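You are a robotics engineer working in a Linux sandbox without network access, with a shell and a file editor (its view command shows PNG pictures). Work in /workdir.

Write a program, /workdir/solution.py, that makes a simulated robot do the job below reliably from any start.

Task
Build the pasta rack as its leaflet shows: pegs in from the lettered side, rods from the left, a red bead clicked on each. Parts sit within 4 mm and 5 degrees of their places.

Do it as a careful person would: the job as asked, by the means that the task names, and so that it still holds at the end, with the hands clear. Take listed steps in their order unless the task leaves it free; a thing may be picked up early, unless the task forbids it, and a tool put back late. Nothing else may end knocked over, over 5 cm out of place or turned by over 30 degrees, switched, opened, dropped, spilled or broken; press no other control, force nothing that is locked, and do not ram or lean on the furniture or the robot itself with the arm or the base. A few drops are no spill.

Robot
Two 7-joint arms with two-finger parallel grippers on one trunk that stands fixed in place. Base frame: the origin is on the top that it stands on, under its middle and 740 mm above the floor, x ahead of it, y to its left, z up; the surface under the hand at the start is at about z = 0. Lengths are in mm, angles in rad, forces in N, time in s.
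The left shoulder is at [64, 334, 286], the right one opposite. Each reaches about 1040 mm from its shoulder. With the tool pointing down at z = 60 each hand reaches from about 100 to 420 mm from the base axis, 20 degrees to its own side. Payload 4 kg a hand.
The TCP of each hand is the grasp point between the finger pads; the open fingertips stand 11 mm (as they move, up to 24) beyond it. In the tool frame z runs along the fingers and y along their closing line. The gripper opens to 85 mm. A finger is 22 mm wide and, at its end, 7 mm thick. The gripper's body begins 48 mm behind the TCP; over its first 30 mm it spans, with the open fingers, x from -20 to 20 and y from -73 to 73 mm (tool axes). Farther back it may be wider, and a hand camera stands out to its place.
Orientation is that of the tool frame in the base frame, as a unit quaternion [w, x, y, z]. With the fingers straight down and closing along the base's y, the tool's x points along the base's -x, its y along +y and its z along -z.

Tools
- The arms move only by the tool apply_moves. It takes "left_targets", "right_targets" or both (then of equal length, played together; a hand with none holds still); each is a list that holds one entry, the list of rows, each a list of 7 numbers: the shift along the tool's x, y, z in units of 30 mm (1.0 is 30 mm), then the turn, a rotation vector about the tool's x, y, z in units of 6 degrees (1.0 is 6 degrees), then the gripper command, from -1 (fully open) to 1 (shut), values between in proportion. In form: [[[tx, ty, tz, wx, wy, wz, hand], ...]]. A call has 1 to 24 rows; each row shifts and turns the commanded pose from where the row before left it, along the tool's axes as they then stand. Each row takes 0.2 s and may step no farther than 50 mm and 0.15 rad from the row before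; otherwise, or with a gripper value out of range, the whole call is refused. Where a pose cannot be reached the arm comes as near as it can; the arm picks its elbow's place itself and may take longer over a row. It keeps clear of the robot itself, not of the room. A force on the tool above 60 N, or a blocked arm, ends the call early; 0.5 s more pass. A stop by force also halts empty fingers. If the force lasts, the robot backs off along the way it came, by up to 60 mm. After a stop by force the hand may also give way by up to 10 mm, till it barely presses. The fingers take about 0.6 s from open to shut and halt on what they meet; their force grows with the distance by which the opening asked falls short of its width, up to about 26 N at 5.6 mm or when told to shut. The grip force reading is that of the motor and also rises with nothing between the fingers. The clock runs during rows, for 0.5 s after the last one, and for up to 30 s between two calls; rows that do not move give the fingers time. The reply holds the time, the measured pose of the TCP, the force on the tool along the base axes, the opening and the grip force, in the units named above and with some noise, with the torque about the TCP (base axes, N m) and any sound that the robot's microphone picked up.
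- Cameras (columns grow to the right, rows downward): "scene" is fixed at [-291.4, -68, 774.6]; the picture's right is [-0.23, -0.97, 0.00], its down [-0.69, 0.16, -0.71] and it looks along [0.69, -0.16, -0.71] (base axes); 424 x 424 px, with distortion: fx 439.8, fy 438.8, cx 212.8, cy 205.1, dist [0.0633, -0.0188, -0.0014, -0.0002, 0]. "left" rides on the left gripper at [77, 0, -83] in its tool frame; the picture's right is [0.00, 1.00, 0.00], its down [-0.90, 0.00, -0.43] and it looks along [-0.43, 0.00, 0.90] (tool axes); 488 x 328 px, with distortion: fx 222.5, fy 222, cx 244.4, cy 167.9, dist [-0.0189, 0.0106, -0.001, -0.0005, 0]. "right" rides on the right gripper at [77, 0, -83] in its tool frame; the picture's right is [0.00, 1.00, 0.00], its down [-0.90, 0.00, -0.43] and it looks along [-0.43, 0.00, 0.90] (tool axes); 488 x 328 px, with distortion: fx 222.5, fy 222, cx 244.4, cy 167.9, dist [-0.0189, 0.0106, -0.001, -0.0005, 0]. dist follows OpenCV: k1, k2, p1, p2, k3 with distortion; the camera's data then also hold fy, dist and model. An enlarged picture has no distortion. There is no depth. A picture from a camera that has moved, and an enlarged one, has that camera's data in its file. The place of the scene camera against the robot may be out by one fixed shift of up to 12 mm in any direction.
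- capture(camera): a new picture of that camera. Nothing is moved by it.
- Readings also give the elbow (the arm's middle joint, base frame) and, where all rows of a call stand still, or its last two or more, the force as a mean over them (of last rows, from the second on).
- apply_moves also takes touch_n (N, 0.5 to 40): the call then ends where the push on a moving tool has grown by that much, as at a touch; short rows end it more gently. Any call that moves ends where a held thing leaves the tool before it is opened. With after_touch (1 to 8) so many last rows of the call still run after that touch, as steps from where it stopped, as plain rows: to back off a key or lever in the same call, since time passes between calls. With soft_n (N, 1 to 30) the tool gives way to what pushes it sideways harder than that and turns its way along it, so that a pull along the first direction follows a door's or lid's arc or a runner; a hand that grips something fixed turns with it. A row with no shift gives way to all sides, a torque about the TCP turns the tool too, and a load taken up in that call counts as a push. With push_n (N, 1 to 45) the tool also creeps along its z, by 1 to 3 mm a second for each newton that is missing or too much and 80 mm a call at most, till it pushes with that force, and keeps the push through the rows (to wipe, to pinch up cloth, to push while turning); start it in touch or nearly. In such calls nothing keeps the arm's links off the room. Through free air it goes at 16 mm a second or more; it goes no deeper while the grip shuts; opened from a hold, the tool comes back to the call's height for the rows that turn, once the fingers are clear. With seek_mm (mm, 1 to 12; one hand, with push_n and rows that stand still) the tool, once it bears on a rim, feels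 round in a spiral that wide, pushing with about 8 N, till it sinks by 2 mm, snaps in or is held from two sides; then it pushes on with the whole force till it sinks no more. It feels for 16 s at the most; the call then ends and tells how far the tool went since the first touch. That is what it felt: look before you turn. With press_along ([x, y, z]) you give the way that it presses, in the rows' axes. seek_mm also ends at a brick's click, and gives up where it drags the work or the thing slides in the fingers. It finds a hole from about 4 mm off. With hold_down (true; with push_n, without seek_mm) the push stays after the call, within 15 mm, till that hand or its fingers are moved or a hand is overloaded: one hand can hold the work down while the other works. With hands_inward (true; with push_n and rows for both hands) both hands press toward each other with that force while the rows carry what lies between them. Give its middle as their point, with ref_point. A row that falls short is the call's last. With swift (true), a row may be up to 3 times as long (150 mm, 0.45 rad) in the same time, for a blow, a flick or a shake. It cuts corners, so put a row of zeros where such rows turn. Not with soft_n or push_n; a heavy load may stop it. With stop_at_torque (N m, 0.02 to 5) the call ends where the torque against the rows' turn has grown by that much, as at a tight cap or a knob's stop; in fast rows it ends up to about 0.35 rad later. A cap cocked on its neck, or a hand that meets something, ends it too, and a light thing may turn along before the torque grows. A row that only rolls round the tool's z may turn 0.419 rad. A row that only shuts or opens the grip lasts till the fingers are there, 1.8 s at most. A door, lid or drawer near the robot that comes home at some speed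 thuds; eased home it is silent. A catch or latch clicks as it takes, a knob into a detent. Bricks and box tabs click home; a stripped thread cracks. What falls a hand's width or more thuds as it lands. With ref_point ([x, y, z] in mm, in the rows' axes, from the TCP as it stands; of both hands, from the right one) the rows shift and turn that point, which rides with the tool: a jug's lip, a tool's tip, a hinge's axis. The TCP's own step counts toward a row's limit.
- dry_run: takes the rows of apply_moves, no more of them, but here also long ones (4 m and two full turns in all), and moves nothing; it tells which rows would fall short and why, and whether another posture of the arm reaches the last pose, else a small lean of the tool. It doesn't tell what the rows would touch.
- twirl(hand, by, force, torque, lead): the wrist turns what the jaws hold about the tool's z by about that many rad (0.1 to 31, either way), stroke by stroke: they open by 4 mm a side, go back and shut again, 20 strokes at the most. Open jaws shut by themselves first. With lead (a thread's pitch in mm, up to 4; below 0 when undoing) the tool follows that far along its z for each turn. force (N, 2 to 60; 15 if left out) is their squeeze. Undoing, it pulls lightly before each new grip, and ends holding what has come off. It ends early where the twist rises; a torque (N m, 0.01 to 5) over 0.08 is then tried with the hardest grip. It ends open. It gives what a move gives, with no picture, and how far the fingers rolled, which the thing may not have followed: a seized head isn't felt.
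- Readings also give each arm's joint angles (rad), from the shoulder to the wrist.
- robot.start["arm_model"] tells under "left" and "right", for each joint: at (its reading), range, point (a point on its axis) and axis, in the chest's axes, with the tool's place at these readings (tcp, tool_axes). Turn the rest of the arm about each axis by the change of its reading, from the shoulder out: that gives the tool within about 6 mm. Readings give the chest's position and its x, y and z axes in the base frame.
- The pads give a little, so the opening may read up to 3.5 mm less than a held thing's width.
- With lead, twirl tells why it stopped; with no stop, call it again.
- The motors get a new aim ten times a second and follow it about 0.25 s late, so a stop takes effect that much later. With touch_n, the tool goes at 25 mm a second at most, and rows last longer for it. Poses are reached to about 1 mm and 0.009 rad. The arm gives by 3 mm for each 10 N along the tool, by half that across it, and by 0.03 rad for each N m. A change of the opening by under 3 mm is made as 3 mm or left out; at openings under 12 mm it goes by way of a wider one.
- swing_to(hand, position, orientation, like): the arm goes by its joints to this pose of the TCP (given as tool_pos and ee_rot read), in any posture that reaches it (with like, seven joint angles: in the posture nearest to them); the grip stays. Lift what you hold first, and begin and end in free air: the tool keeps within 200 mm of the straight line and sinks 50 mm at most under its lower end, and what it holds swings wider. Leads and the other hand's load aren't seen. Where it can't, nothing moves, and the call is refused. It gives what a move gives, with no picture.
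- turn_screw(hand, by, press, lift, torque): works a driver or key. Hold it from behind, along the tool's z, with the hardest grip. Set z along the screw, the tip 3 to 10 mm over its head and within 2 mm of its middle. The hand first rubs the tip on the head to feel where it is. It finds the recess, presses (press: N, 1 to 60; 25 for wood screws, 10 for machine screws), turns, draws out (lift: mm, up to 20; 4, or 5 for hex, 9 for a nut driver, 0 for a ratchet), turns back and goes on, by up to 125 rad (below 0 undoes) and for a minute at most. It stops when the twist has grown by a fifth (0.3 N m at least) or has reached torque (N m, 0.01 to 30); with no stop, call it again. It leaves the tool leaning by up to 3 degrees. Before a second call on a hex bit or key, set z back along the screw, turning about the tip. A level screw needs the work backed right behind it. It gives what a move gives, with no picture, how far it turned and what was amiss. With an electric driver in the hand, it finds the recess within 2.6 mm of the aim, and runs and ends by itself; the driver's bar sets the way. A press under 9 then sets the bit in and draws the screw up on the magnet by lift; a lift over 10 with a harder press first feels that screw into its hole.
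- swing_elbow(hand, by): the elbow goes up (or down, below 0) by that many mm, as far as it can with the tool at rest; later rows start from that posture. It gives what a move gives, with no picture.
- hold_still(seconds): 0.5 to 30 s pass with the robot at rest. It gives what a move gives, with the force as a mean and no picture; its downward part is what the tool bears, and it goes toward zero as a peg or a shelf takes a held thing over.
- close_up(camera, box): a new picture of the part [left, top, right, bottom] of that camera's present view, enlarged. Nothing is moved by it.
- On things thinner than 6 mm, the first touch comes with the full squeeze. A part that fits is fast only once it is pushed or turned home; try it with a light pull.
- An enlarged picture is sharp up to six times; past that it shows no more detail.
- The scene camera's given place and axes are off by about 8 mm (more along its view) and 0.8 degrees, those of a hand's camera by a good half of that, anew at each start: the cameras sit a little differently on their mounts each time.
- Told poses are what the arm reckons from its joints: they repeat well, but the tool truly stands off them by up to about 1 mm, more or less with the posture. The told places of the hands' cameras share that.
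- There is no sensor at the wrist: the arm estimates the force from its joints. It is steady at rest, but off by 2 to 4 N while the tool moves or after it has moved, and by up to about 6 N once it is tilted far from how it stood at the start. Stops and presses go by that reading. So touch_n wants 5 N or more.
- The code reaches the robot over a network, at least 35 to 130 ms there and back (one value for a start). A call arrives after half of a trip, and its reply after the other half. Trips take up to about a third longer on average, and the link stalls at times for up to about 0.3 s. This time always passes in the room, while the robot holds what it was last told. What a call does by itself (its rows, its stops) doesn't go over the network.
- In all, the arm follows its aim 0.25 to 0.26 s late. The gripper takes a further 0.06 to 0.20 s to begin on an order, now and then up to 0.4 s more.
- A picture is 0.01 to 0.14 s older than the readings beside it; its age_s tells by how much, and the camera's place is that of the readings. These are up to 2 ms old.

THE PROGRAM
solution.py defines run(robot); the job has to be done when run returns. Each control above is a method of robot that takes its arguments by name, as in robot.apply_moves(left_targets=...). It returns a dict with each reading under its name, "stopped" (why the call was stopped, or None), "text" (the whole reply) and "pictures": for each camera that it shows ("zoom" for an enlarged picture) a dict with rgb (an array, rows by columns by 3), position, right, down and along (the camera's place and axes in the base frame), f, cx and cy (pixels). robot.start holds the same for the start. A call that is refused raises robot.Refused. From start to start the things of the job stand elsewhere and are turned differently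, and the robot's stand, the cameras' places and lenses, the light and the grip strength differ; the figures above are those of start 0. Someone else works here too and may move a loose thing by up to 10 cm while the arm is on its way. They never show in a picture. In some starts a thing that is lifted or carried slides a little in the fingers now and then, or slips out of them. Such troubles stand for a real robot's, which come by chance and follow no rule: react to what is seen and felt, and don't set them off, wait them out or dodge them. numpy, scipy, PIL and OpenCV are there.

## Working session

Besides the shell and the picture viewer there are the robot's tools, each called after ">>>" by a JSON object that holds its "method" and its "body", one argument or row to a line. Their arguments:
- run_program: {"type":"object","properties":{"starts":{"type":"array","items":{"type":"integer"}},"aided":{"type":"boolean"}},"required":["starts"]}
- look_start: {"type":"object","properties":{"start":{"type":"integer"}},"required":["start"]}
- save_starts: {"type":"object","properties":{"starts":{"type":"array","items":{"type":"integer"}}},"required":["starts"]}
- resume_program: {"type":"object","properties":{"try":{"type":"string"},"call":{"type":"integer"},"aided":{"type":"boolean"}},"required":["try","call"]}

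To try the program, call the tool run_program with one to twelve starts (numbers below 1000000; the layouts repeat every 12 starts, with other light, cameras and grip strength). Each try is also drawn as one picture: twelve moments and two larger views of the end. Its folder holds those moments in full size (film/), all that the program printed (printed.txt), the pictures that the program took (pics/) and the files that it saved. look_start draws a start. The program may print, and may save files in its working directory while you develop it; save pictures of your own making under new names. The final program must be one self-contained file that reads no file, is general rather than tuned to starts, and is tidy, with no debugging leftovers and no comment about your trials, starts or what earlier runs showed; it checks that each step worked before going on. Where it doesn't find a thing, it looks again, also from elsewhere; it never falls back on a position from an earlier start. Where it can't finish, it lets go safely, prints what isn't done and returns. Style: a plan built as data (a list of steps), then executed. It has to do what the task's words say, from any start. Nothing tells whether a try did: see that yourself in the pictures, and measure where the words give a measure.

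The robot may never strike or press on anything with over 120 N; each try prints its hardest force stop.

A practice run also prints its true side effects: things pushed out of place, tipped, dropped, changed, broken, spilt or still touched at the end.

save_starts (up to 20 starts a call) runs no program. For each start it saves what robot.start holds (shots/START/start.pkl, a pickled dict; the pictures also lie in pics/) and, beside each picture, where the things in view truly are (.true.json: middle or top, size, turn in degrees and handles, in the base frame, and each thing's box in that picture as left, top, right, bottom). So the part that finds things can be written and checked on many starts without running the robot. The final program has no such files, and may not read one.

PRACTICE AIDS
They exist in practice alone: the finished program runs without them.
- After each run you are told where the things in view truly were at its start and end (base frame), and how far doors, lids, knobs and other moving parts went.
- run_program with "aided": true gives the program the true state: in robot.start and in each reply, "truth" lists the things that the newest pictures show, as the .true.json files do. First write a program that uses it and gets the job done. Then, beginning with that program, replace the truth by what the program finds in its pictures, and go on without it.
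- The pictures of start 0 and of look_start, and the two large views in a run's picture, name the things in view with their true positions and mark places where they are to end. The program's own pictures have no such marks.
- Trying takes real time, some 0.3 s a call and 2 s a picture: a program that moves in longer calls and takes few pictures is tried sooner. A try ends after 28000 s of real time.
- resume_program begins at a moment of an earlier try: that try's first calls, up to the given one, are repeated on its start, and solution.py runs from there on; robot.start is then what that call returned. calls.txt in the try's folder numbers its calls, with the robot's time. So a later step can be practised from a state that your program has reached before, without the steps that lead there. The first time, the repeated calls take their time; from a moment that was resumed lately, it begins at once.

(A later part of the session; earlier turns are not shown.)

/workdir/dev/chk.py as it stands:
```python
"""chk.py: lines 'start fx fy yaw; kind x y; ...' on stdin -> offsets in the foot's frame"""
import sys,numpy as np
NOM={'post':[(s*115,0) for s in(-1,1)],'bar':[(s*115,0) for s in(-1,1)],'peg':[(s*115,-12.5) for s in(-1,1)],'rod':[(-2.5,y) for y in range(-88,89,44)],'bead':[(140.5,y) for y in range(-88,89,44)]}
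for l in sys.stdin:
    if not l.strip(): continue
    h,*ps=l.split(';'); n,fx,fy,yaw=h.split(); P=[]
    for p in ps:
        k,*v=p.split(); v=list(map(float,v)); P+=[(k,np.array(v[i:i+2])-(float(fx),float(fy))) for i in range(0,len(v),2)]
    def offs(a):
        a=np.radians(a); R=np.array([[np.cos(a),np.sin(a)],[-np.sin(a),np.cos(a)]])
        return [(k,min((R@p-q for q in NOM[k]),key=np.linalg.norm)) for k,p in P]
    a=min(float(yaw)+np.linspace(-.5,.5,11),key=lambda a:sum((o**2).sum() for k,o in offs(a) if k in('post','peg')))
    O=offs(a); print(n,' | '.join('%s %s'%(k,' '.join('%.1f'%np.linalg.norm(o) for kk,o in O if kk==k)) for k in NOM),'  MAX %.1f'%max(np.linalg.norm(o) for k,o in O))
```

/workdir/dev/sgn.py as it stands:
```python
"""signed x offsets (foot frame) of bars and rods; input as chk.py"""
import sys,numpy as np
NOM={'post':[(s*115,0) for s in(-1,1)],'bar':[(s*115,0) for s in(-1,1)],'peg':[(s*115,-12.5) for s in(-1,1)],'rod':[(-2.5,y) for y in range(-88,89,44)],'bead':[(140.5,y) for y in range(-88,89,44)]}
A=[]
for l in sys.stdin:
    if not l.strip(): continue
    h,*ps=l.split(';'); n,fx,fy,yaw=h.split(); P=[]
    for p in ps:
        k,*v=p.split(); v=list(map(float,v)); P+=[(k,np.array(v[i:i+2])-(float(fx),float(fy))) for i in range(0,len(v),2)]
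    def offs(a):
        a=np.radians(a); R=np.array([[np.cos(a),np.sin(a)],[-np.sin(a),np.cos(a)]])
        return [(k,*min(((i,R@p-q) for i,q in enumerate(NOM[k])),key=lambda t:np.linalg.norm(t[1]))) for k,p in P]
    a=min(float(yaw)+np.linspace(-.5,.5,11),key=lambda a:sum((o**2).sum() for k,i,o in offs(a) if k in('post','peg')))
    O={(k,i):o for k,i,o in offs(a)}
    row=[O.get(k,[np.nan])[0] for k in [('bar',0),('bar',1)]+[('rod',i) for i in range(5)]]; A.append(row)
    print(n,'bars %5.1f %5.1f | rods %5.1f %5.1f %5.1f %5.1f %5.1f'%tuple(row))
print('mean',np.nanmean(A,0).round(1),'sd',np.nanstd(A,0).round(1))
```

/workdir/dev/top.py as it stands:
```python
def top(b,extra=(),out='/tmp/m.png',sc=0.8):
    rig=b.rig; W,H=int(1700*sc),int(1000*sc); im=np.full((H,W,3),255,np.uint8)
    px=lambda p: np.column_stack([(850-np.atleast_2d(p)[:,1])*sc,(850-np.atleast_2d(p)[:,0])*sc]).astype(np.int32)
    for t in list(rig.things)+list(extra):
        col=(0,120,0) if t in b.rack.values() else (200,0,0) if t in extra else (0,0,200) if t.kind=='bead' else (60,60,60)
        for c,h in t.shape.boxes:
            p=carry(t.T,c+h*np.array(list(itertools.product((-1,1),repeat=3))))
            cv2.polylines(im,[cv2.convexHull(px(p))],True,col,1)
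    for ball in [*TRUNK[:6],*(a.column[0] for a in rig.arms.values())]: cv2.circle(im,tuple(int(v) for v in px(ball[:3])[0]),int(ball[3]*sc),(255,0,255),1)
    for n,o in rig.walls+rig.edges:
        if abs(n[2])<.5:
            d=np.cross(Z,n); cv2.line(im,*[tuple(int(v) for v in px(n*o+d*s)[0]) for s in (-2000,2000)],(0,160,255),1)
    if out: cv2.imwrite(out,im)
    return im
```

>>> {"method": "run_program", "body": {
  "starts": [156,157,158,159,160,161,162,163,164,165,166,167]
}}

```text
start 156: the program ran to its end; ended at 2338 s after 1447 calls; force stops 0; side effects: none; picture: runs/063_start156/film.png
truly, at the start (base frame, mm): rack foot middle [344.0, -319.0, 27.0], turned -145.0 degrees; rack post middle [796.0, -339.0, 9.0], turned 130.0 degrees; cross bar middle [607.0, -434.0, 22.0], turned 23.0 degrees; locking peg middle [681.0, -564.0, 8.0], turned -40.0 degrees; rack post middle [765.0, -438.0, 9.0], turned 148.0 degrees; cross bar middle [889.0, -306.0, 22.0], turned -126.0 degrees; locking peg middle [767.0, -606.0, 8.0], turned -24.0 degrees; drying rod middle [123.0, -183.0, 19.0], turned 53.0 degrees; drying rod middle [151.0, -146.0, 19.0], turned 53.0 degrees; drying rod middle [179.0, -110.0, 19.0], turned 53.0 degrees; drying rod middle [207.0, -73.0, 19.0], turned 53.0 degrees; drying rod middle [234.0, -37.0, 19.0], turned 53.0 degrees; end bead middle [445.0, -444.0, 11.0], turned 88.0 degrees; end bead middle [500.0, -481.0, 11.0], turned -86.0 degrees; end bead middle [540.0, -509.0, 11.0], turned -122.0 degrees; end bead middle [390.0, -616.0, 11.0], turned 0.0 degrees
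truly, at the end (base frame, mm): rack foot middle [387.0, -237.0, 27.0], turned 61.0 degrees; rack post middle [442.0, -136.0, 135.0], turned 61.0 degrees; cross bar middle [333.0, -337.0, 254.0], turned -119.0 degrees; locking peg middle [343.0, -344.0, 39.0], turned 61.0 degrees; rack post middle [332.0, -338.0, 135.0], turned -119.0 degrees; cross bar middle [442.0, -137.0, 254.0], turned 61.0 degrees; locking peg middle [453.0, -143.0, 39.0], turned 58.0 degrees; drying rod middle [309.0, -196.0, 262.0], turned 151.0 degrees; drying rod middle [348.0, -217.0, 262.0], turned 151.0 degrees; drying rod middle [386.0, -239.0, 262.0], turned 151.0 degrees; drying rod middle [424.0, -260.0, 262.0], turned 151.0 degrees; drying rod middle [463.0, -282.0, 262.0], turned 151.0 degrees; end bead middle [493.0, -135.0, 262.0], turned 151.0 degrees; end bead middle [455.0, -114.0, 262.0], turned 151.0 degrees; end bead middle [378.0, -71.0, 262.0], turned 151.0 degrees; end bead middle [416.0, -92.0, 262.0], turned -29.0 degrees
The rack is built.

start 157: the program ran to its end; ended at 1363 s after 957 calls; force stops 0; side effects: none; picture: runs/063_start157/film.png
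truly, at the start (base frame, mm): rack foot middle [321.0, 212.0, 27.0], turned 2.0 degrees; rack post middle [595.0, -193.0, 9.0], turned 117.0 degrees; cross bar middle [394.0, -129.0, 22.0], turned -3.0 degrees; locking peg middle [237.0, -266.0, 8.0], turned -107.0 degrees; rack post middle [465.0, -157.0, 9.0], turned 84.0 degrees; cross bar middle [191.0, -44.0, 22.0], turned 96.0 degrees; locking peg middle [380.0, -276.0, 8.0], turned -114.0 degrees; drying rod middle [199.0, 485.0, 19.0], turned -9.0 degrees; drying rod middle [245.0, 478.0, 19.0], turned -9.0 degrees; drying rod middle [290.0, 471.0, 19.0], turned -9.0 degrees; drying rod middle [335.0, 463.0, 19.0], turned -9.0 degrees; drying rod middle [381.0, 456.0, 19.0], turned -9.0 degrees; end bead middle [154.0, 76.0, 11.0], turned -164.0 degrees; end bead middle [134.0, -102.0, 11.0], turned 157.0 degrees; end bead middle [267.0, -115.0, 11.0], turned -62.0 degrees; end bead middle [141.0, -166.0, 11.0], turned -160.0 degrees
truly, at the end (base frame, mm): rack foot middle [361.0, 119.0, 27.0], turned -80.0 degrees; rack post middle [380.0, 6.0, 135.0], turned 100.0 degrees; cross bar middle [381.0, 7.0, 254.0], turned 100.0 degrees; rack post middle [341.0, 232.0, 135.0], turned 100.0 degrees; cross bar middle [341.0, 231.0, 254.0], turned 100.0 degrees; locking peg middle [329.0, 230.0, 39.0], turned -79.0 degrees; drying rod middle [404.0, 129.0, 262.0], turned 10.0 degrees; drying rod middle [361.0, 121.0, 262.0], turned -170.0 degrees; drying rod middle [447.0, 137.0, 262.0], turned 10.0 degrees; drying rod middle [274.0, 106.0, 262.0], turned -170.0 degrees; drying rod middle [318.0, 113.0, 262.0], turned -170.0 degrees; end bead middle [342.0, -27.0, 262.0], turned 10.0 degrees; end bead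 middle [386.0, -20.0, 262.0], turned -170.0 degrees; end bead middle [298.0, -35.0, 262.0], turned 10.0 degrees; end bead middle [429.0, -12.0, 262.0], turned -170.0 degrees; end bead middle [472.0, -4.0, 262.0], turned -170.0 degrees
The rack is built.

start 158: the program ran to its end; ended at 1763 s after 1158 calls; force stops 0; side effects: none; picture: runs/063_start158/film.png
truly, at the start (base frame, mm): rack foot middle [175.0, 62.0, 27.0], turned 102.0 degrees; rack post middle [523.0, -203.0, 9.0], turned 106.0 degrees; cross bar middle [388.0, -260.0, 22.0], turned -3.0 degrees; locking peg middle [186.0, -421.0, 8.0], turned -123.0 degrees; rack post middle [445.0, -300.0, 9.0], turned 90.0 degrees; cross bar middle [310.0, -248.0, 22.0], turned -170.0 degrees; locking peg middle [284.0, -442.0, 8.0], turned -89.0 degrees; drying rod middle [186.0, 454.0, 19.0], turned -21.0 degrees; drying rod middle [229.0, 437.0, 19.0], turned -21.0 degrees; drying rod middle [272.0, 420.0, 19.0], turned -21.0 degrees; drying rod middle [315.0, 404.0, 19.0], turned -21.0 degrees; drying rod middle [358.0, 387.0, 19.0], turned -21.0 degrees; end bead middle [228.0, -138.0, 11.0], turned -109.0 degrees; end bead middle [132.0, -155.0, 11.0], turned -39.0 degrees; end bead middle [212.0, -266.0, 11.0], turned 127.0 degrees; end bead middle [30.0, -232.0, 11.0], turned -62.0 degrees
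truly, at the end (base frame, mm): rack foot middle [393.0, 29.0, 27.0], turned -89.0 degrees; rack post middle [391.0, 143.0, 135.0], turned 91.0 degrees; cross bar middle [391.0, 143.0, 254.0], turned 90.0 degrees; locking peg middle [382.0, -86.0, 39.0], turned -90.0 degrees; rack post middle [394.0, -86.0, 135.0], turned -89.0 degrees; cross bar middle [394.0, -86.0, 254.0], turned -90.0 degrees; locking peg middle [379.0, 144.0, 39.0], turned -90.0 degrees; drying rod middle [437.0, 31.0, 262.0], turned 1.0 degrees; drying rod middle [393.0, 31.0, 262.0], turned 1.0 degrees; drying rod middle [481.0, 32.0, 262.0], turned 1.0 degrees; drying rod middle [349.0, 31.0, 262.0], turned -179.0 degrees; drying rod middle [304.0, 31.0, 262.0], turned -179.0 degrees; end bead middle [306.0, -112.0, 262.0], turned -179.0 degrees; end bead middle [351.0, -112.0, 262.0], turned -179.0 degrees; end bead middle [395.0, -112.0, 262.0], turned -179.0 degrees
left post: the foot is not where it was
left post: the foot has left its place
foot: a part slipped out of the fingers
right post: the foot is not where it was
The rack is built.

start 159: the program ran to its end; ended at 1725 s after 1233 calls; force stops 0; side effects: none; picture: runs/063_start159/film.png
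truly, at the start (base frame, mm): rack foot middle [286.0, 206.0, 27.0], turned 19.0 degrees; rack post middle [543.0, -147.0, 9.0], turned 108.0 degrees; cross bar middle [385.0, -182.0, 22.0], turned 4.0 degrees; locking peg middle [308.0, -264.0, 8.0], turned -77.0 degrees; rack post middle [450.0, -240.0, 9.0], turned 88.0 degrees; cross bar middle [323.0, -126.0, 22.0], turned 0.0 degrees; locking peg middle [270.0, -336.0, 8.0], turned -123.0 degrees; drying rod middle [229.0, 479.0, 19.0], turned 2.0 degrees; drying rod middle [275.0, 481.0, 19.0], turned 2.0 degrees; drying rod middle [321.0, 483.0, 19.0], turned 2.0 degrees; drying rod middle [367.0, 485.0, 19.0], turned 2.0 degrees; drying rod middle [413.0, 487.0, 19.0], turned 2.0 degrees; end bead middle [222.0, -37.0, 11.0], turned -134.0 degrees; end bead middle [197.0, -118.0, 11.0], turned -104.0 degrees; end bead middle [276.0, -104.0, 11.0], turned -155.0 degrees; end bead middle [107.0, -162.0, 11.0], turned 143.0 degrees
truly, at the end (base frame, mm): rack foot middle [336.0, 153.0, 27.0], turned -91.0 degrees; rack post middle [338.0, 267.0, 135.0], turned 89.0 degrees; cross bar middle [334.0, 38.0, 254.0], turned -91.0 degrees; rack post middle [334.0, 38.0, 135.0], turned 89.0 degrees; cross bar middle [338.0, 267.0, 254.0], turned -91.0 degrees; locking peg middle [325.0, 267.0, 39.0], turned -90.0 degrees; drying rod middle [337.0, 155.0, 262.0], turned -1.0 degrees; drying rod middle [380.0, 154.0, 262.0], turned -1.0 degrees; drying rod middle [424.0, 153.0, 262.0], turned -1.0 degrees; drying rod middle [249.0, 158.0, 262.0], turned -1.0 degrees; drying rod middle [292.0, 156.0, 262.0], turned -1.0 degrees; end bead middle [334.0, 12.0, 262.0], turned -1.0 degrees; end bead middle [246.0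, 15.0, 262.0], turned -1.0 degrees; end bead middle [290.0, 13.0, 262.0], turned 179.0 degrees; end bead middle [422.0, 10.0, 262.0], turned 179.0 degrees; end bead middle [378.0, 11.0, 262.0], turned 179.0 degrees
bead 5: the right arm was stopped on its way: stopped (right hand): the held thing left the tool; the commanded pose is now the measured one
bead 5: something unknown lies in the hand's way
bead 5: the right arm was stopped on its way: stopped (right hand): the held thing left the tool; the commanded pose is now the measured one
The rack is built.

start 160: the program ran to its end; ended at 1337 s after 957 calls; force stops 0; side effects: none; picture: runs/063_start160/film.png
truly, at the start (base frame, mm): rack foot middle [282.0, 183.0, 27.0], turned 16.0 degrees; rack post middle [528.0, -208.0, 9.0], turned 101.0 degrees; cross bar middle [390.0, -105.0, 22.0], turned 1.0 degrees; locking peg middle [306.0, -298.0, 8.0], turned -86.0 degrees; rack post middle [443.0, -210.0, 9.0], turned 89.0 degrees; cross bar middle [310.0, -152.0, 22.0], turned -5.0 degrees; locking peg middle [260.0, -360.0, 8.0], turned -83.0 degrees; drying rod middle [169.0, 493.0, 19.0], turned 9.0 degrees; drying rod middle [214.0, 500.0, 19.0], turned 9.0 degrees; drying rod middle [260.0, 507.0, 19.0], turned 9.0 degrees; drying rod middle [305.0, 514.0, 19.0], turned 9.0 degrees; drying rod middle [351.0, 521.0, 19.0], turned 9.0 degrees; end bead middle [172.0, 1.0, 11.0], turned 11.0 degrees; end bead middle [237.0, -43.0, 11.0], turned -21.0 degrees; end bead middle [125.0, -43.0, 11.0], turned -134.0 degrees; end bead middle [171.0, -147.0, 11.0], turned -18.0 degrees
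truly, at the end (base frame, mm): rack foot middle [331.0, 180.0, 27.0], turned -91.0 degrees; rack post middle [329.0, 65.0, 135.0], turned 89.0 degrees; cross bar middle [333.0, 294.0, 254.0], turned 89.0 degrees; locking peg middle [317.0, 65.0, 39.0], turned -91.0 degrees; rack post middle [333.0, 295.0, 135.0], turned 89.0 degrees; cross bar middle [329.0, 65.0, 254.0], turned -91.0 degrees; locking peg middle [321.0, 295.0, 39.0], turned -90.0 degrees; drying rod middle [376.0, 181.0, 262.0], turned -1.0 degrees; drying rod middle [331.0, 183.0, 262.0], turned -1.0 degrees; drying rod middle [418.0, 181.0, 262.0], turned -1.0 degrees; drying rod middle [288.0, 183.0, 262.0], turned -1.0 degrees; drying rod middle [243.0, 184.0, 262.0], turned -1.0 degrees; end bead middle [328.0, 40.0, 262.0], turned 179.0 degrees; end bead middle [285.0, 40.0, 262.0], turned -1.0 degrees; end bead middle [374.0, 38.0, 262.0], turned 179.0 degrees; end bead middle [241.0, 41.0, 262.0], turned -1.0 degrees
The rack is built.

start 161: the program ran to its end; ended at 1836 s after 1204 calls; force stops 0; side effects: none; picture: runs/063_start161/film.png
truly, at the start (base frame, mm): rack foot middle [284.0, 451.0, 27.0], turned 3.0 degrees; rack post middle [604.0, 25.0, 9.0], turned 52.0 degrees; cross bar middle [331.0, 246.0, 22.0], turned 20.0 degrees; locking peg middle [260.0, -4.0, 8.0], turned -124.0 degrees; rack post middle [398.0, 4.0, 9.0], turned 79.0 degrees; cross bar middle [453.0, -228.0, 22.0], turned 86.0 degrees; locking peg middle [245.0, -162.0, 8.0], turned -111.0 degrees; drying rod middle [199.0, 764.0, 19.0], turned -22.0 degrees; drying rod middle [242.0, 747.0, 19.0], turned -22.0 degrees; drying rod middle [285.0, 730.0, 19.0], turned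 -22.0 degrees; drying rod middle [328.0, 713.0, 19.0], turned -22.0 degrees; drying rod middle [371.0, 697.0, 19.0], turned -22.0 degrees; end bead middle [249.0, 234.0, 11.0], turned 134.0 degrees; end bead middle [244.0, 116.0, 11.0], turned -106.0 degrees; end bead middle [198.0, 87.0, 11.0], turned -75.0 degrees; end bead middle [148.0, -5.0, 11.0], turned -121.0 degrees
truly, at the end (base frame, mm): rack foot middle [362.0, 331.0, 27.0], turned -80.0 degrees; rack post middle [342.0, 443.0, 135.0], turned 100.0 degrees; cross bar middle [342.0, 443.0, 254.0], turned 100.0 degrees; locking peg middle [330.0, 442.0, 39.0], turned -81.0 degrees; rack post middle [381.0, 218.0, 135.0], turned 100.0 degrees; cross bar middle [381.0, 218.0, 254.0], turned -79.0 degrees; locking peg middle [369.0, 215.0, 39.0], turned -78.0 degrees; drying rod middle [318.0, 326.0, 262.0], turned 10.0 degrees; drying rod middle [361.0, 333.0, 262.0], turned 10.0 degrees; drying rod middle [447.0, 349.0, 262.0], turned 10.0 degrees; drying rod middle [403.0, 343.0, 262.0], turned 10.0 degrees; drying rod middle [275.0, 317.0, 262.0], turned 10.0 degrees
The rack is built.

start 162: the program ran to its end; ended at 1894 s after 1328 calls; force stops 0; side effects: none; picture: runs/063_start162/film.png
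truly, at the start (base frame, mm): rack foot middle [206.0, 55.0, 27.0], turned 108.0 degrees; rack post middle [492.0, -290.0, 9.0], turned 91.0 degrees; cross bar middle [583.0, -330.0, 22.0], turned 164.0 degrees; locking peg middle [359.0, -301.0, 8.0], turned -77.0 degrees; rack post middle [445.0, -300.0, 9.0], turned 90.0 degrees; cross bar middle [375.0, -143.0, 22.0], turned -12.0 degrees; locking peg middle [367.0, -398.0, 8.0], turned -113.0 degrees; drying rod middle [151.0, 410.0, 19.0], turned 5.0 degrees; drying rod middle [197.0, 414.0, 19.0], turned 5.0 degrees; drying rod middle [243.0, 418.0, 19.0], turned 5.0 degrees; drying rod middle [289.0, 422.0, 19.0], turned 5.0 degrees; drying rod middle [335.0, 426.0, 19.0], turned 5.0 degrees; end bead middle [255.0, -172.0, 11.0], turned -137.0 degrees; end bead middle [187.0, -147.0, 11.0], turned -73.0 degrees; end bead middle [124.0, -201.0, 11.0], turned 60.0 degrees; end bead middle [228.0, -318.0, 11.0], turned -8.0 degrees
truly, at the end (base frame, mm): rack foot middle [359.0, 0.0, 27.0], turned -90.0 degrees; rack post middle [359.0, 115.0, 135.0], turned 90.0 degrees; cross bar middle [359.0, 114.0, 254.0], turned -90.0 degrees; locking peg middle [348.0, -114.0, 39.0], turned -90.0 degrees; cross bar middle [360.0, -114.0, 254.0], turned -90.0 degrees; locking peg middle [346.0, 115.0, 39.0], turned -91.0 degrees; drying rod middle [447.0, 2.0, 262.0], turned 0.0 degrees; drying rod middle [360.0, 2.0, 262.0], turned -180.0 degrees; drying rod middle [403.0, 2.0, 262.0], turned 0.0 degrees; drying rod middle [316.0, 3.0, 262.0], turned -180.0 degrees; drying rod middle [272.0, 4.0, 262.0], turned 180.0 degrees; end bead middle [449.0, -141.0, 262.0], turned 0.0 degrees; end bead middle [360.0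, -141.0, 262.0], turned -180.0 degrees; end bead middle [404.0, -141.0, 262.0], turned 0.0 degrees; end bead middle [316.0, -140.0, 262.0], turned 0.0 degrees; end bead middle [272.0, -139.0, 262.0], turned 180.0 degrees
right post: the right arm was stopped on its way: stopped (right hand): the held thing left the tool; the commanded pose is now the measured one
right peg: right peg does not go into the foot
bead 3: the right arm was stopped on its way: stopped (right hand): the held thing left the tool; the commanded pose is now the measured one
bead 5: a part slipped out of the fingers
The rack is built.

start 163: the program ran to its end; ended at 1386 s after 951 calls; force stops 0; side effects: none; picture: runs/063_start163/film.png
truly, at the start (base frame, mm): rack foot middle [258.0, 317.0, 27.0], turned -92.0 degrees; rack post middle [555.0, 18.0, 9.0], turned 79.0 degrees; cross bar middle [251.0, 22.0, 22.0], turned 3.0 degrees; locking peg middle [257.0, -132.0, 8.0], turned -110.0 degrees; rack post middle [359.0, -11.0, 9.0], turned 103.0 degrees; cross bar middle [223.0, -289.0, 22.0], turned 60.0 degrees; locking peg middle [190.0, -196.0, 8.0], turned -92.0 degrees; drying rod middle [172.0, 680.0, 19.0], turned -1.0 degrees; drying rod middle [217.0, 679.0, 19.0], turned -1.0 degrees; drying rod middle [263.0, 678.0, 19.0], turned -1.0 degrees; drying rod middle [309.0, 677.0, 19.0], turned -1.0 degrees; drying rod middle [355.0, 676.0, 19.0], turned -1.0 degrees; end bead middle [51.0, 85.0, 11.0], turned -31.0 degrees; end bead middle [146.0, 48.0, 11.0], turned -134.0 degrees; end bead middle [93.0, -141.0, 11.0], turned -152.0 degrees; leaflet middle [516.0, 365.0, 133.0], turned -91.0 degrees
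truly, at the end (base frame, mm): rack foot middle [331.0, 301.0, 27.0], turned -90.0 degrees; rack post middle [331.0, 186.0, 135.0], turned 90.0 degrees; cross bar middle [331.0, 414.0, 254.0], turned 89.0 degrees; locking peg middle [319.0, 416.0, 39.0], turned -91.0 degrees; rack post middle [331.0, 415.0, 135.0], turned 90.0 degrees; cross bar middle [331.0, 187.0, 254.0], turned -90.0 degrees; locking peg middle [319.0, 186.0, 39.0], turned -90.0 degrees; drying rod middle [287.0, 302.0, 262.0], turned 0.0 degrees; drying rod middle [330.0, 304.0, 262.0], turned 0.0 degrees; drying rod middle [419.0, 302.0, 262.0], turned 0.0 degrees; drying rod middle [375.0, 303.0, 262.0], turned 0.0 degrees; drying rod middle [243.0, 304.0, 262.0], turned 0.0 degrees; end bead middle [376.0, 160.0, 262.0], turned 0.0 degrees; end bead middle [331.0, 161.0, 262.0], turned 1.0 degrees; end bead middle [288.0, 159.0, 262.0], turned -180.0 degrees; end bead middle [244.0, 161.0, 262.0], turned -180.0 degrees
The rack is built.

start 164: the program ran to its end; ended at 1450 s after 972 calls; force stops 0; side effects: none; picture: runs/063_start164/film.png
truly, at the start (base frame, mm): rack foot middle [244.0, 258.0, 27.0], turned -95.0 degrees; rack post middle [548.0, -122.0, 9.0], turned 64.0 degrees; cross bar middle [422.0, 229.0, 22.0], turned 159.0 degrees; locking peg middle [348.0, -132.0, 8.0], turned -77.0 degrees; rack post middle [426.0, -57.0, 9.0], turned 90.0 degrees; cross bar middle [167.0, -139.0, 22.0], turned 27.0 degrees; locking peg middle [404.0, -233.0, 8.0], turned -61.0 degrees; drying rod middle [178.0, 594.0, 19.0], turned 16.0 degrees; drying rod middle [222.0, 607.0, 19.0], turned 16.0 degrees; drying rod middle [266.0, 619.0, 19.0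], turned 16.0 degrees; drying rod middle [310.0, 632.0, 19.0], turned 16.0 degrees; drying rod middle [354.0, 645.0, 19.0], turned 16.0 degrees; end bead middle [257.0, 62.0, 11.0], turned -104.0 degrees; end bead middle [64.0, 108.0, 11.0], turned 113.0 degrees; end bead middle [173.0, 34.0, 11.0], turned -102.0 degrees; end bead middle [260.0, -91.0, 11.0], turned -71.0 degrees
truly, at the end (base frame, mm): rack foot middle [271.0, 271.0, 27.0], turned -90.0 degrees; rack post middle [271.0, 386.0, 135.0], turned 90.0 degrees; cross bar middle [272.0, 385.0, 254.0], turned 89.0 degrees; locking peg middle [258.0, 386.0, 39.0], turned -91.0 degrees; cross bar middle [271.0, 157.0, 254.0], turned 89.0 degrees; drying rod middle [315.0, 273.0, 262.0], turned 0.0 degrees; drying rod middle [359.0, 272.0, 262.0], turned 0.0 degrees; drying rod middle [184.0, 275.0, 262.0], turned 0.0 degrees; drying rod middle [272.0, 273.0, 262.0], turned 0.0 degrees; end bead middle [359.0, 129.0, 262.0], turned 0.0 degrees; end bead middle [316.0, 130.0, 262.0], turned 0.0 degrees; end bead middle [271.0, 130.0, 262.0], turned 0.0 degrees
foot: the foot is not where it was
The rack is built.

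start 165: the program ran to its end; ended at 1379 s after 979 calls; force stops 0; side effects: none; picture: runs/063_start165/film.png
truly, at the start (base frame, mm): rack foot middle [265.0, 173.0, 27.0], turned 14.0 degrees; rack post middle [573.0, -194.0, 9.0], turned 117.0 degrees; cross bar middle [334.0, -158.0, 22.0], turned -8.0 degrees; locking peg middle [314.0, -295.0, 8.0], turned -98.0 degrees; rack post middle [428.0, -71.0, 9.0], turned 79.0 degrees; cross bar middle [111.0, -107.0, 22.0], turned -5.0 degrees; locking peg middle [314.0, -367.0, 8.0], turned -60.0 degrees; drying rod middle [166.0, 546.0, 19.0], turned -18.0 degrees; drying rod middle [209.0, 532.0, 19.0], turned -18.0 degrees; drying rod middle [253.0, 518.0, 19.0], turned -18.0 degrees; drying rod middle [297.0, 504.0, 19.0], turned -18.0 degrees; drying rod middle [341.0, 490.0, 19.0], turned -18.0 degrees; end bead middle [218.0, 16.0, 11.0], turned 28.0 degrees; end bead middle [164.0, -100.0, 11.0], turned -64.0 degrees; end bead middle [301.0, -5.0, 11.0], turned 62.0 degrees; end bead middle [257.0, -152.0, 11.0], turned 57.0 degrees
truly, at the end (base frame, mm): rack foot middle [330.0, 181.0, 27.0], turned -79.0 degrees; rack post middle [308.0, 293.0, 135.0], turned 101.0 degrees; cross bar middle [309.0, 293.0, 254.0], turned -79.0 degrees; locking peg middle [296.0, 291.0, 39.0], turned -79.0 degrees; rack post middle [351.0, 68.0, 135.0], turned 101.0 degrees; cross bar middle [351.0, 68.0, 254.0], turned -79.0 degrees; locking peg middle [339.0, 66.0, 39.0], turned -79.0 degrees; drying rod middle [373.0, 191.0, 262.0], turned 10.0 degrees; drying rod middle [243.0, 168.0, 262.0], turned -170.0 degrees; drying rod middle [416.0, 200.0, 262.0], turned 11.0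 degrees; drying rod middle [329.0, 183.0, 262.0], turned 11.0 degrees; drying rod middle [287.0, 175.0, 262.0], turned -169.0 degrees; end bead middle [269.0, 27.0, 262.0], turned 10.0 degrees; end bead middle [399.0, 51.0, 262.0], turned 10.0 degrees; end bead middle [356.0, 42.0, 262.0], turned -169.0 degrees; end bead middle [314.0, 35.0, 262.0], turned 11.0 degrees
foot: a part slipped out of the fingers
The rack is built.

start 166: the program ran to its end; ended at 1393 s after 1006 calls; force stops 0; side effects: none; picture: runs/063_start166/film.png
truly, at the start (base frame, mm): rack foot middle [283.0, 58.0, 27.0], turned -94.0 degrees; rack post middle [521.0, -237.0, 9.0], turned 92.0 degrees; cross bar middle [393.0, -183.0, 22.0], turned 2.0 degrees; locking peg middle [249.0, -380.0, 8.0], turned -95.0 degrees; rack post middle [460.0, -289.0, 9.0], turned 92.0 degrees; cross bar middle [334.0, -255.0, 22.0], turned -6.0 degrees; locking peg middle [324.0, -465.0, 8.0], turned -72.0 degrees; drying rod middle [257.0, 393.0, 19.0], turned 0.0 degrees; drying rod middle [303.0, 392.0, 19.0], turned 0.0 degrees; drying rod middle [349.0, 392.0, 19.0], turned 0.0 degrees; drying rod middle [395.0, 392.0, 19.0], turned 0.0 degrees; drying rod middle [441.0, 392.0, 19.0], turned 0.0 degrees; end bead middle [257.0, -128.0, 11.0], turned -57.0 degrees; end bead middle [88.0, -181.0, 11.0], turned -26.0 degrees; end bead middle [146.0, -208.0, 11.0], turned -114.0 degrees; end bead middle [133.0, -302.0, 11.0], turned 43.0 degrees
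truly, at the end (base frame, mm): rack foot middle [303.0, 61.0, 27.0], turned -91.0 degrees; rack post middle [301.0, -54.0, 135.0], turned -91.0 degrees; cross bar middle [301.0, -54.0, 254.0], turned 89.0 degrees; locking peg middle [288.0, -55.0, 39.0], turned -90.0 degrees; rack post middle [305.0, 175.0, 135.0], turned 89.0 degrees; cross bar middle [305.0, 175.0, 254.0], turned -92.0 degrees; locking peg middle [292.0, 175.0, 39.0], turned -90.0 degrees; drying rod middle [347.0, 62.0, 262.0], turned -1.0 degrees; drying rod middle [303.0, 63.0, 262.0], turned 179.0 degrees; drying rod middle [390.0, 61.0, 262.0], turned -1.0 degrees; drying rod middle [215.0, 65.0, 262.0], turned 179.0 degrees; drying rod middle [259.0, 64.0, 262.0], turned 179.0 degrees; end bead middle [300.0, -80.0, 262.0], turned -1.0 degrees; end bead middle [256.0, -78.0, 262.0], turned -1.0 degrees; end bead middle [388.0, -82.0, 262.0], turned 179.0 degrees; end bead middle [344.0, -81.0, 262.0], turned -1.0 degrees
The rack is built.

start 167: the program ran to its end; ended at 1788 s after 1045 calls; force stops 0; side effects: none; picture: runs/063_start167/film.png
truly, at the start (base frame, mm): rack foot middle [299.0, 212.0, 27.0], turned -29.0 degrees; rack post middle [291.0, -256.0, 9.0], turned 29.0 degrees; cross bar middle [184.0, -64.0, 22.0], turned -47.0 degrees; locking peg middle [35.0, -154.0, 8.0], turned -135.0 degrees; rack post middle [168.0, -165.0, 9.0], turned 48.0 degrees; cross bar middle [98.0, -20.0, 22.0], turned -39.0 degrees; locking peg middle [18.0, -205.0, 8.0], turned -156.0 degrees; drying rod middle [477.0, 547.0, 19.0], turned -60.0 degrees; drying rod middle [500.0, 507.0, 19.0], turned -60.0 degrees; drying rod middle [523.0, 467.0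, 19.0], turned -60.0 degrees; drying rod middle [546.0, 427.0, 19.0], turned -60.0 degrees; drying rod middle [568.0, 387.0, 19.0], turned -60.0 degrees; end bead middle [133.0, 135.0, 11.0], turned -154.0 degrees; end bead middle [43.0, 118.0, 11.0], turned 158.0 degrees; end bead middle [30.0, 173.0, 11.0], turned -134.0 degrees; end bead middle [96.0, 72.0, 11.0], turned 175.0 degrees
truly, at the end (base frame, mm): rack foot middle [330.0, 212.0, 27.0], turned -80.0 degrees; rack post middle [310.0, 325.0, 135.0], turned 100.0 degrees; cross bar middle [310.0, 325.0, 254.0], turned 100.0 degrees; locking peg middle [338.0, 96.0, 39.0], turned -81.0 degrees; rack post middle [351.0, 98.0, 135.0], turned 100.0 degrees; cross bar middle [281.0, 26.0, 24.0], turned 11.0 degrees; locking peg middle [298.0, 322.0, 39.0], turned -78.0 degrees; drying rod middle [477.0, 547.0, 19.0], turned -60.0 degrees; drying rod middle [500.0, 507.0, 19.0], turned -60.0 degrees; drying rod middle [523.0, 467.0, 19.0], turned -60.0 degrees; drying rod middle [546.0, 427.0, 19.0], turned -60.0 degrees; drying rod middle [568.0, 387.0, 19.0], turned -60.0 degrees; end bead middle [133.0, 135.0, 11.0], turned -154.0 degrees; end bead middle [43.0, 118.0, 11.0], turned 158.0 degrees; end bead middle [30.0, 173.0, 11.0], turned -134.0 degrees; end bead middle [96.0, 72.0, 11.0], turned 175.0 degrees
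left post: the fingers did not get hold of the post
right cross bar: the left arm was stopped on its way: stopped (left hand): the held thing left the tool; the commanded pose is now the measured one
right cross bar: no bar is to be found
right cross bar: no bar is to be found
right cross bar: no bar is to be found
right cross bar: no bar is to be found
Not done: right cross bar, rod 1, rod 2, rod 3, rod 4, rod 5, bead 1, bead 2, bead 3, bead 4, bead 5, last look
```

```bash
cd /workdir; cmp solution.py /tmp/solution_063.py && echo same; cat > /tmp/t063.txt <<'EOF'
156 387 -237 61; post 442 -136 332 -338; bar 333 -337 442 -137; peg 343 -344 453 -143; rod 309 -196 348 -217 386 -239 424 -260 463 -282; bead 493 -135 455 -114 378 -71 416 -92
157 361 119 -80; post 380 6 341 232; bar 381 7 341 231; peg 329 230; rod 404 129 361 121 447 137 274 106 318 113; bead 342 -27 386 -20 298 -35 429 -12 472 -4
158 393 29 -89; post 391 143 394 -86; bar 391 143 394 -86; peg 382 -86 379 144; rod 437 31 393 31 481 32 349 31 304 31; bead 306 -112 351 -112 395 -112
159 336 153 -91; post 338 267 334 38; bar 334 38 338 267; peg 325 267; rod 337 155 380 154 424 153 249 158 292 156; bead 334 12 246 15 290 13 422 10 378 11
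160 331 180 -91; post 329 65 333 295; bar 333 294 329 65; peg 317 65 321 295; rod 376 181 331 183 418 181 288 183 243 184; bead 328 40 285 40 374 38 241 41
161 362 331 -80; post 342 443 381 218; bar 342 443 381 218; peg 330 442 369 215; rod 318 326 361 333 447 349 403 343 275 317
162 359 0 -90; post 359 115; bar 359 114 360 -114; peg 348 -114 346 115; rod 447 2 360 2 403 2 316 3 272 4; bead 449 -141 360 -141 404 -141 316 -140 272 -139
163 331 301 -90; post 331 186 331 415; bar 331 414 331 187; peg 319 416 319 186; rod 287 302 330 304 419 302 375 303 243 304; bead 376 160 331 161 288 159 244 161
164 271 271 -90; post 271 386; bar 272 385 271 157; peg 258 386; rod 315 273 359 272 184 275 272 273; bead 359 129 316 130 271 130
165 330 181 -79; post 308 293 351 68; bar 309 293 351 68; peg 296 291 339 66; rod 373 191 243 168 416 200 329 183 287 175; bead 269 27 399 51 356 42 314 35
166 303 61 -91; post 301 -54 305 175; bar 301 -54 305 175; peg 288 -55 292 175; rod 347 62 303 63 390 61 215 65 259 64; bead 300 -80 256 -78 388 -82 344 -81
EOF
python dev/chk.py < /tmp/t063.txt; python dev/sgn.py < /tmp/t063.txt | tail -1; python - <<'EOF'
import cv2,numpy as np
ims=[]
for s in range(156,168):
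    import glob
    f=sorted(glob.glob('/workdir/runs/063_start%d/film/*.png'%s))[-1]
    im=cv2.imread(f); im=cv2.resize(im,(480,480),interpolation=cv2.INTER_CUBIC) if im.shape[0]==im.shape[1] else cv2.resize(im,(480,int(480*im.shape[0]/im.shape[1])))
    cv2.putText(im,str(s),(6,22),0,.8,(0,255,255),2); ims.append(im)
h=max(i.shape[0] for i in ims); m=np.zeros((3*h,4*480,3),np.uint8)
for k,i in enumerate(ims): m[k//4*h:k//4*h+i.shape[0],k%4*480:k%4*480+480]=i
cv2.imwrite('/tmp/m.png',m)
EOF
```

```text
same
156 post 0.1 0.1 | bar 1.4 1.0 | peg 0.1 1.0 | rod 1.2 1.4 0.3 0.5 0.7 | bead 0.3 0.8 1.1 0.7   MAX 1.4
157 post 0.7 0.5 | bar 1.4 1.4 | peg 0.2 | rod 0.1 0.6 0.6 0.5 1.3 | bead 0.4 1.2 0.6 0.7 0.6   MAX 1.4
158 post 1.2 0.4 | bar 1.2 0.4 | peg 0.2 0.2 | rod 1.0 0.5 0.6 0.0 1.1 | bead 0.9 0.3 0.6   MAX 1.2
159 post 1.0 0.2 | bar 0.2 1.0 | peg 1.2 | rod 1.1 0.8 1.1 1.5 0.2 | bead 0.6 1.1 0.3 1.2 0.9   MAX 1.5
160 post 0.0 0.0 | bar 1.0 0.0 | peg 0.6 0.5 | rod 1.2 0.5 1.0 1.0 0.1 | bead 0.7 0.5 1.6 0.4   MAX 1.6
161 post 1.4 0.7 | bar 1.4 0.7 | peg 0.2 0.6 | rod 0.2 0.7 1.4 2.8 1.5 | bead    MAX 2.8
162 post 0.6 | bar 1.2 1.1 | peg 1.4 0.1 | rod 1.0 1.1 0.7 1.2 2.2 | bead 1.6 0.6 0.8 0.8 2.0   MAX 2.2
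163 post 0.0 1.0 | bar 2.0 1.0 | peg 0.5 0.5 | rod 1.5 1.1 1.5 0.5 0.5 | bead 1.1 0.5 1.8 1.1   MAX 2.0
164 post 0.2 | bar 1.6 1.0 | peg 0.3 | rod 0.6 1.7 1.9 1.1 | bead 1.7 1.0 0.6   MAX 1.9
165 post 1.1 0.6 | bar 1.1 0.6 | peg 0.6 0.4 | rod 0.7 1.0 0.1 0.7 0.7 | bead 1.0 0.6 1.0 0.9   MAX 1.1
166 post 0.0 1.0 | bar 0.0 1.0 | peg 1.3 1.3 | rod 0.7 0.5 1.4 0.1 0.3 | bead 0.8 0.9 1.1 0.9   MAX 1.4
mean [ 1.2 -0.5 -0.5  0.3  0.3  0.4  0.6] sd [0.3 0.5 0.9 0.6 0.4 0.9 0.8]
```

View /tmp/m.png

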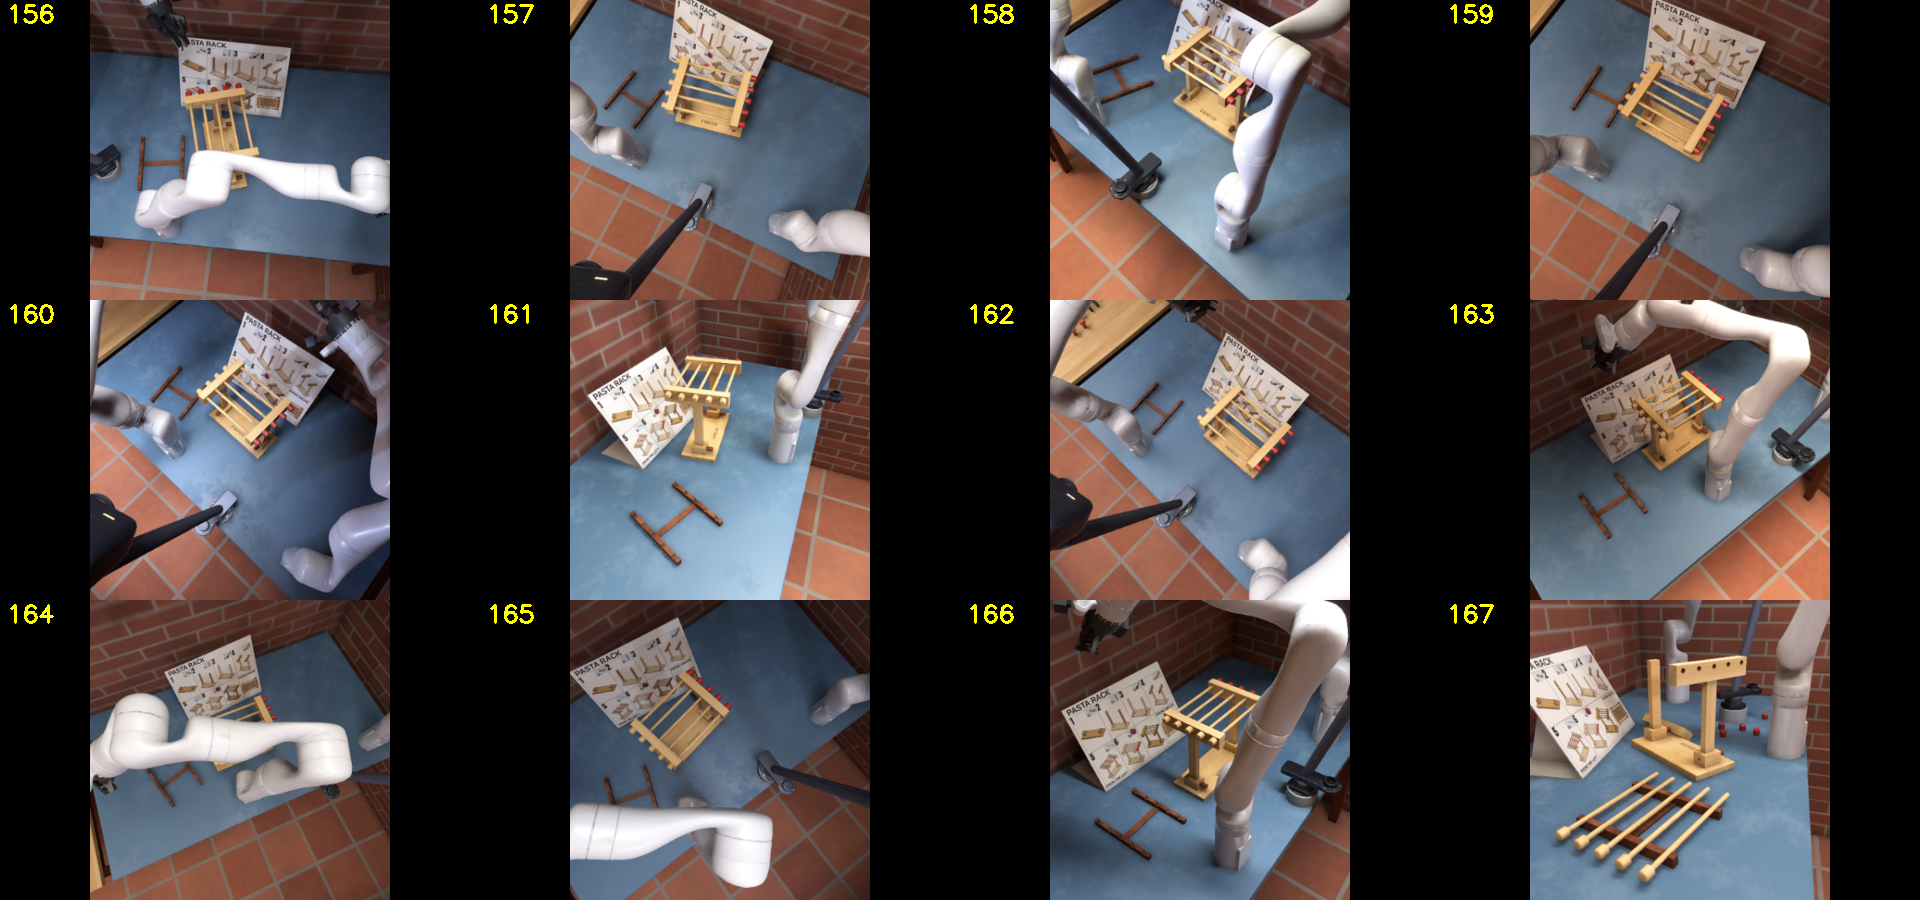

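View /workdir/runs/063_start167/film.png

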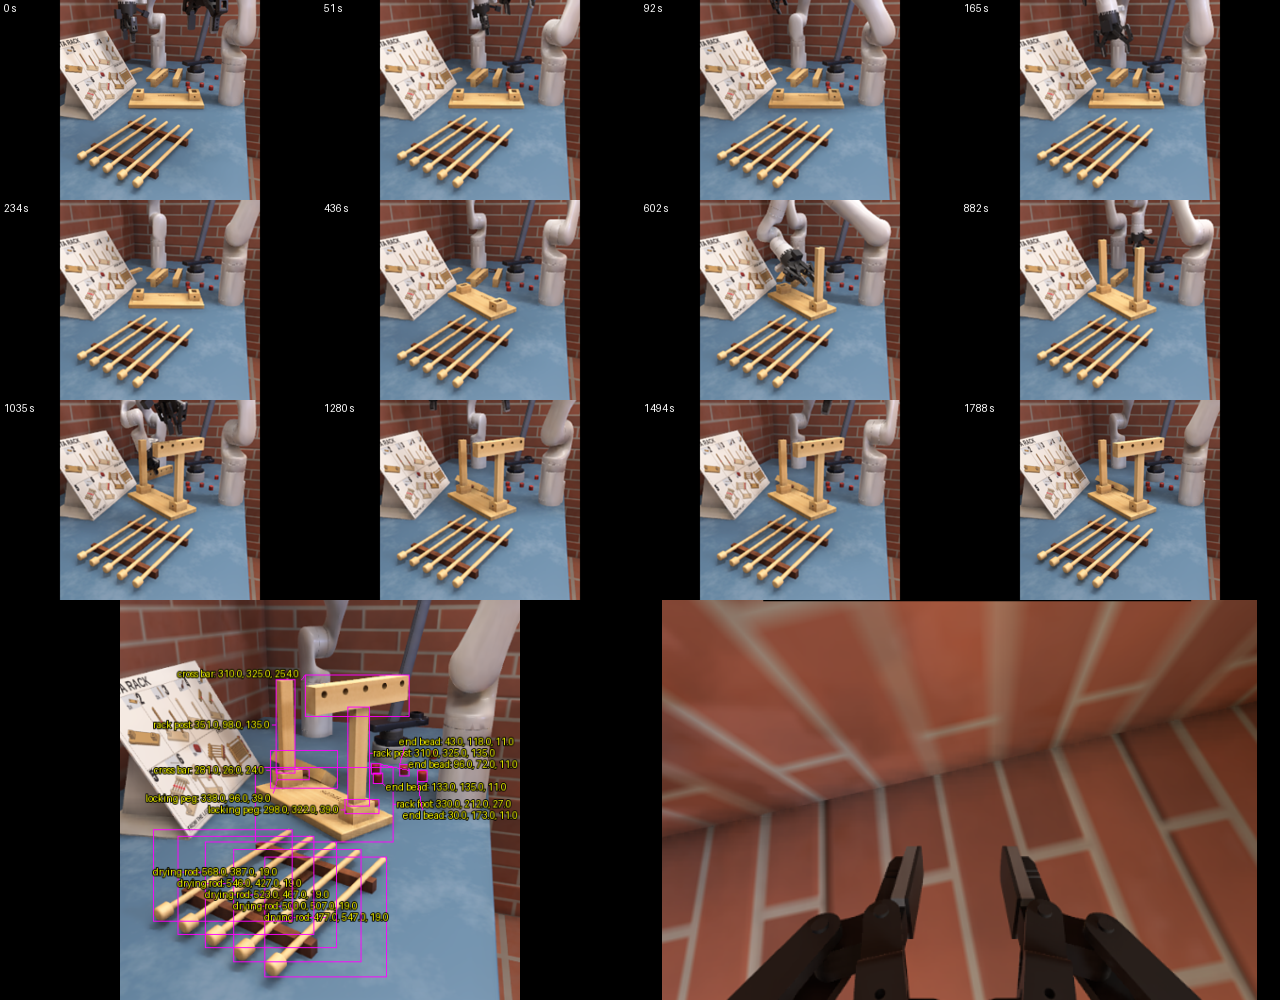

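```bash
cd /workdir; python - <<'EOF'
import glob,cv2,numpy as np,json
rows=[]
for s in (158,161,164):
    d='runs/063_start%d'%s
    files=sorted((f for f in glob.glob(d+'/pics/*.png') if not f.split('/')[-1].startswith('000_')),key=lambda f:int(f.split('/')[-1].split('_')[0]))[-14:]
    def score(f):
        im=cv2.imread(f).astype(float); r=(im[...,2]>1.9*im[...,1]+15)&(im[...,2]>1.7*im[...,0]+10)
        n,_,st,_=cv2.connectedComponentsWithStats(cv2.erode(r.astype(np.uint8),np.ones((3,3))))
        return min((st[1:,4]>120).sum(),5)+r.mean()
    best=sorted(files,key=score)[::-1][:3]
    ims=[]
    for f in best:
        im=cv2.resize(cv2.imread(f),(420,282),interpolation=cv2.INTER_AREA); cv2.putText(im,'%d %s'%(s,f.split('/')[-1][:-4]),(4,16),0,.55,(0,255,255),2); ims.append(im)
    rows.append(np.hstack(ims))
cv2.imwrite('/tmp/m.png',np.vstack(rows))
EOF
grep -n "def recount" -A48 src/i_survey.py
```

```text
171:    def recount(self, place, loose):
172-        """Looks afresh, round a place and then ever wider, for what is missing and what of the loose things has moved."""
173-        views, before = [], list(self.rig.things)
174-        for radius in (170, 450, 3000):
175-            self.look_round(views, np.linalg.norm(PLOTS - place[:2], axis=-1) < radius)
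176-            for thing in [thing for thing in loose if thing in self.rig.things]:
177-                at = Loose(thing.T, ON_TABLE, pose(thing.middle))
178-                sights = [sight for sight in sights_of(thing, at, best_views(views, thing, 3), self.known)
179-                          if len(sight.outline()[0]) > 40]
180-                result = sights and fit(sights, [at])
181-                if sights and result.count >= 20 and not result.good:
182-                    note("gone " + thing.kind, (thing.middle, result))
183-                    self.rig.things.remove(thing)
184-            if self.take_stock(views):
185-                break
186-        for thing in self.rig.things:
187-            thing.sure &= thing in before or thing.kind != "bead"
188-
189-    def find_rack(self, foot, parts):
190-        """Looks afresh for the foot, which has been moved with the parts on it."""
191-        views = []
192-        self.look_round(views, np.linalg.norm(PLOTS - foot.middle[:2], axis=-1) < 260)
193-        found = candidates("foot", 1, views, [thing for thing in self.known if thing not in parts], self.rig.edges)
194-        mark, seen = max(found, key=lambda entry: entry[0], default=(0, None))
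195-        if mark < LIKELY:
196-            raise Want("the foot is not to be found")
197-        note("cand foot %.2f" % mark, untwist(seen.T))
198-        change = min((seen.T, seen.T @ turn(Z, 180)), key=lambda T: apart(T, foot.T)[1]) @ inv(foot.T)
199-        for part in parts:
200-            part.T = change @ part.T
201-
202-    def lock_on(self, foot, loose, view):
203-        """The foot's sight in a view, paired with its edges wherever near they show, however the camera sits; or None."""
204-        if len(sights_of(foot, loose, [view], self.known)[0].outline()[0]) < 100:
205-            return None
206-        pivot = pose(foot.middle, view.camera[:3, :3])
207-        own, result = best_fit(lambda own: sights_of(foot, own, [view], self.known),
208-                               [(0, Loose(foot.T, (15, 15, 15, 1, 1, 1), pivot, (x, y, 0, 0, 0, 0))) for x, y in RING], 0.8)
209-        sight, = sights_of(foot, own, [view], self.known)
210-        sight.match(1.5)
211-        sight.place = lambda: view.of(loose.T)
212-        return sight if result.good else None
213-
214-    def calibrate(self, foot, views, more):
215-        """Fits the cameras' mounts and the foot's place together, to the views and so many close ones from each hand."""
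216-        rig, loose = self.rig, Loose(foot.T, (15, 15, 0.3, 0.1, 0.1, 4))
217-        self.foot_places.append(loose)
218-        looses, fresh = [*self.foot_places, *rig.mounts.values()], list(views)
219-        for hand in sorted(HANDS, key=lambda hand: np.linalg.norm(rig.arms[hand].shoulder - foot.middle)):
```

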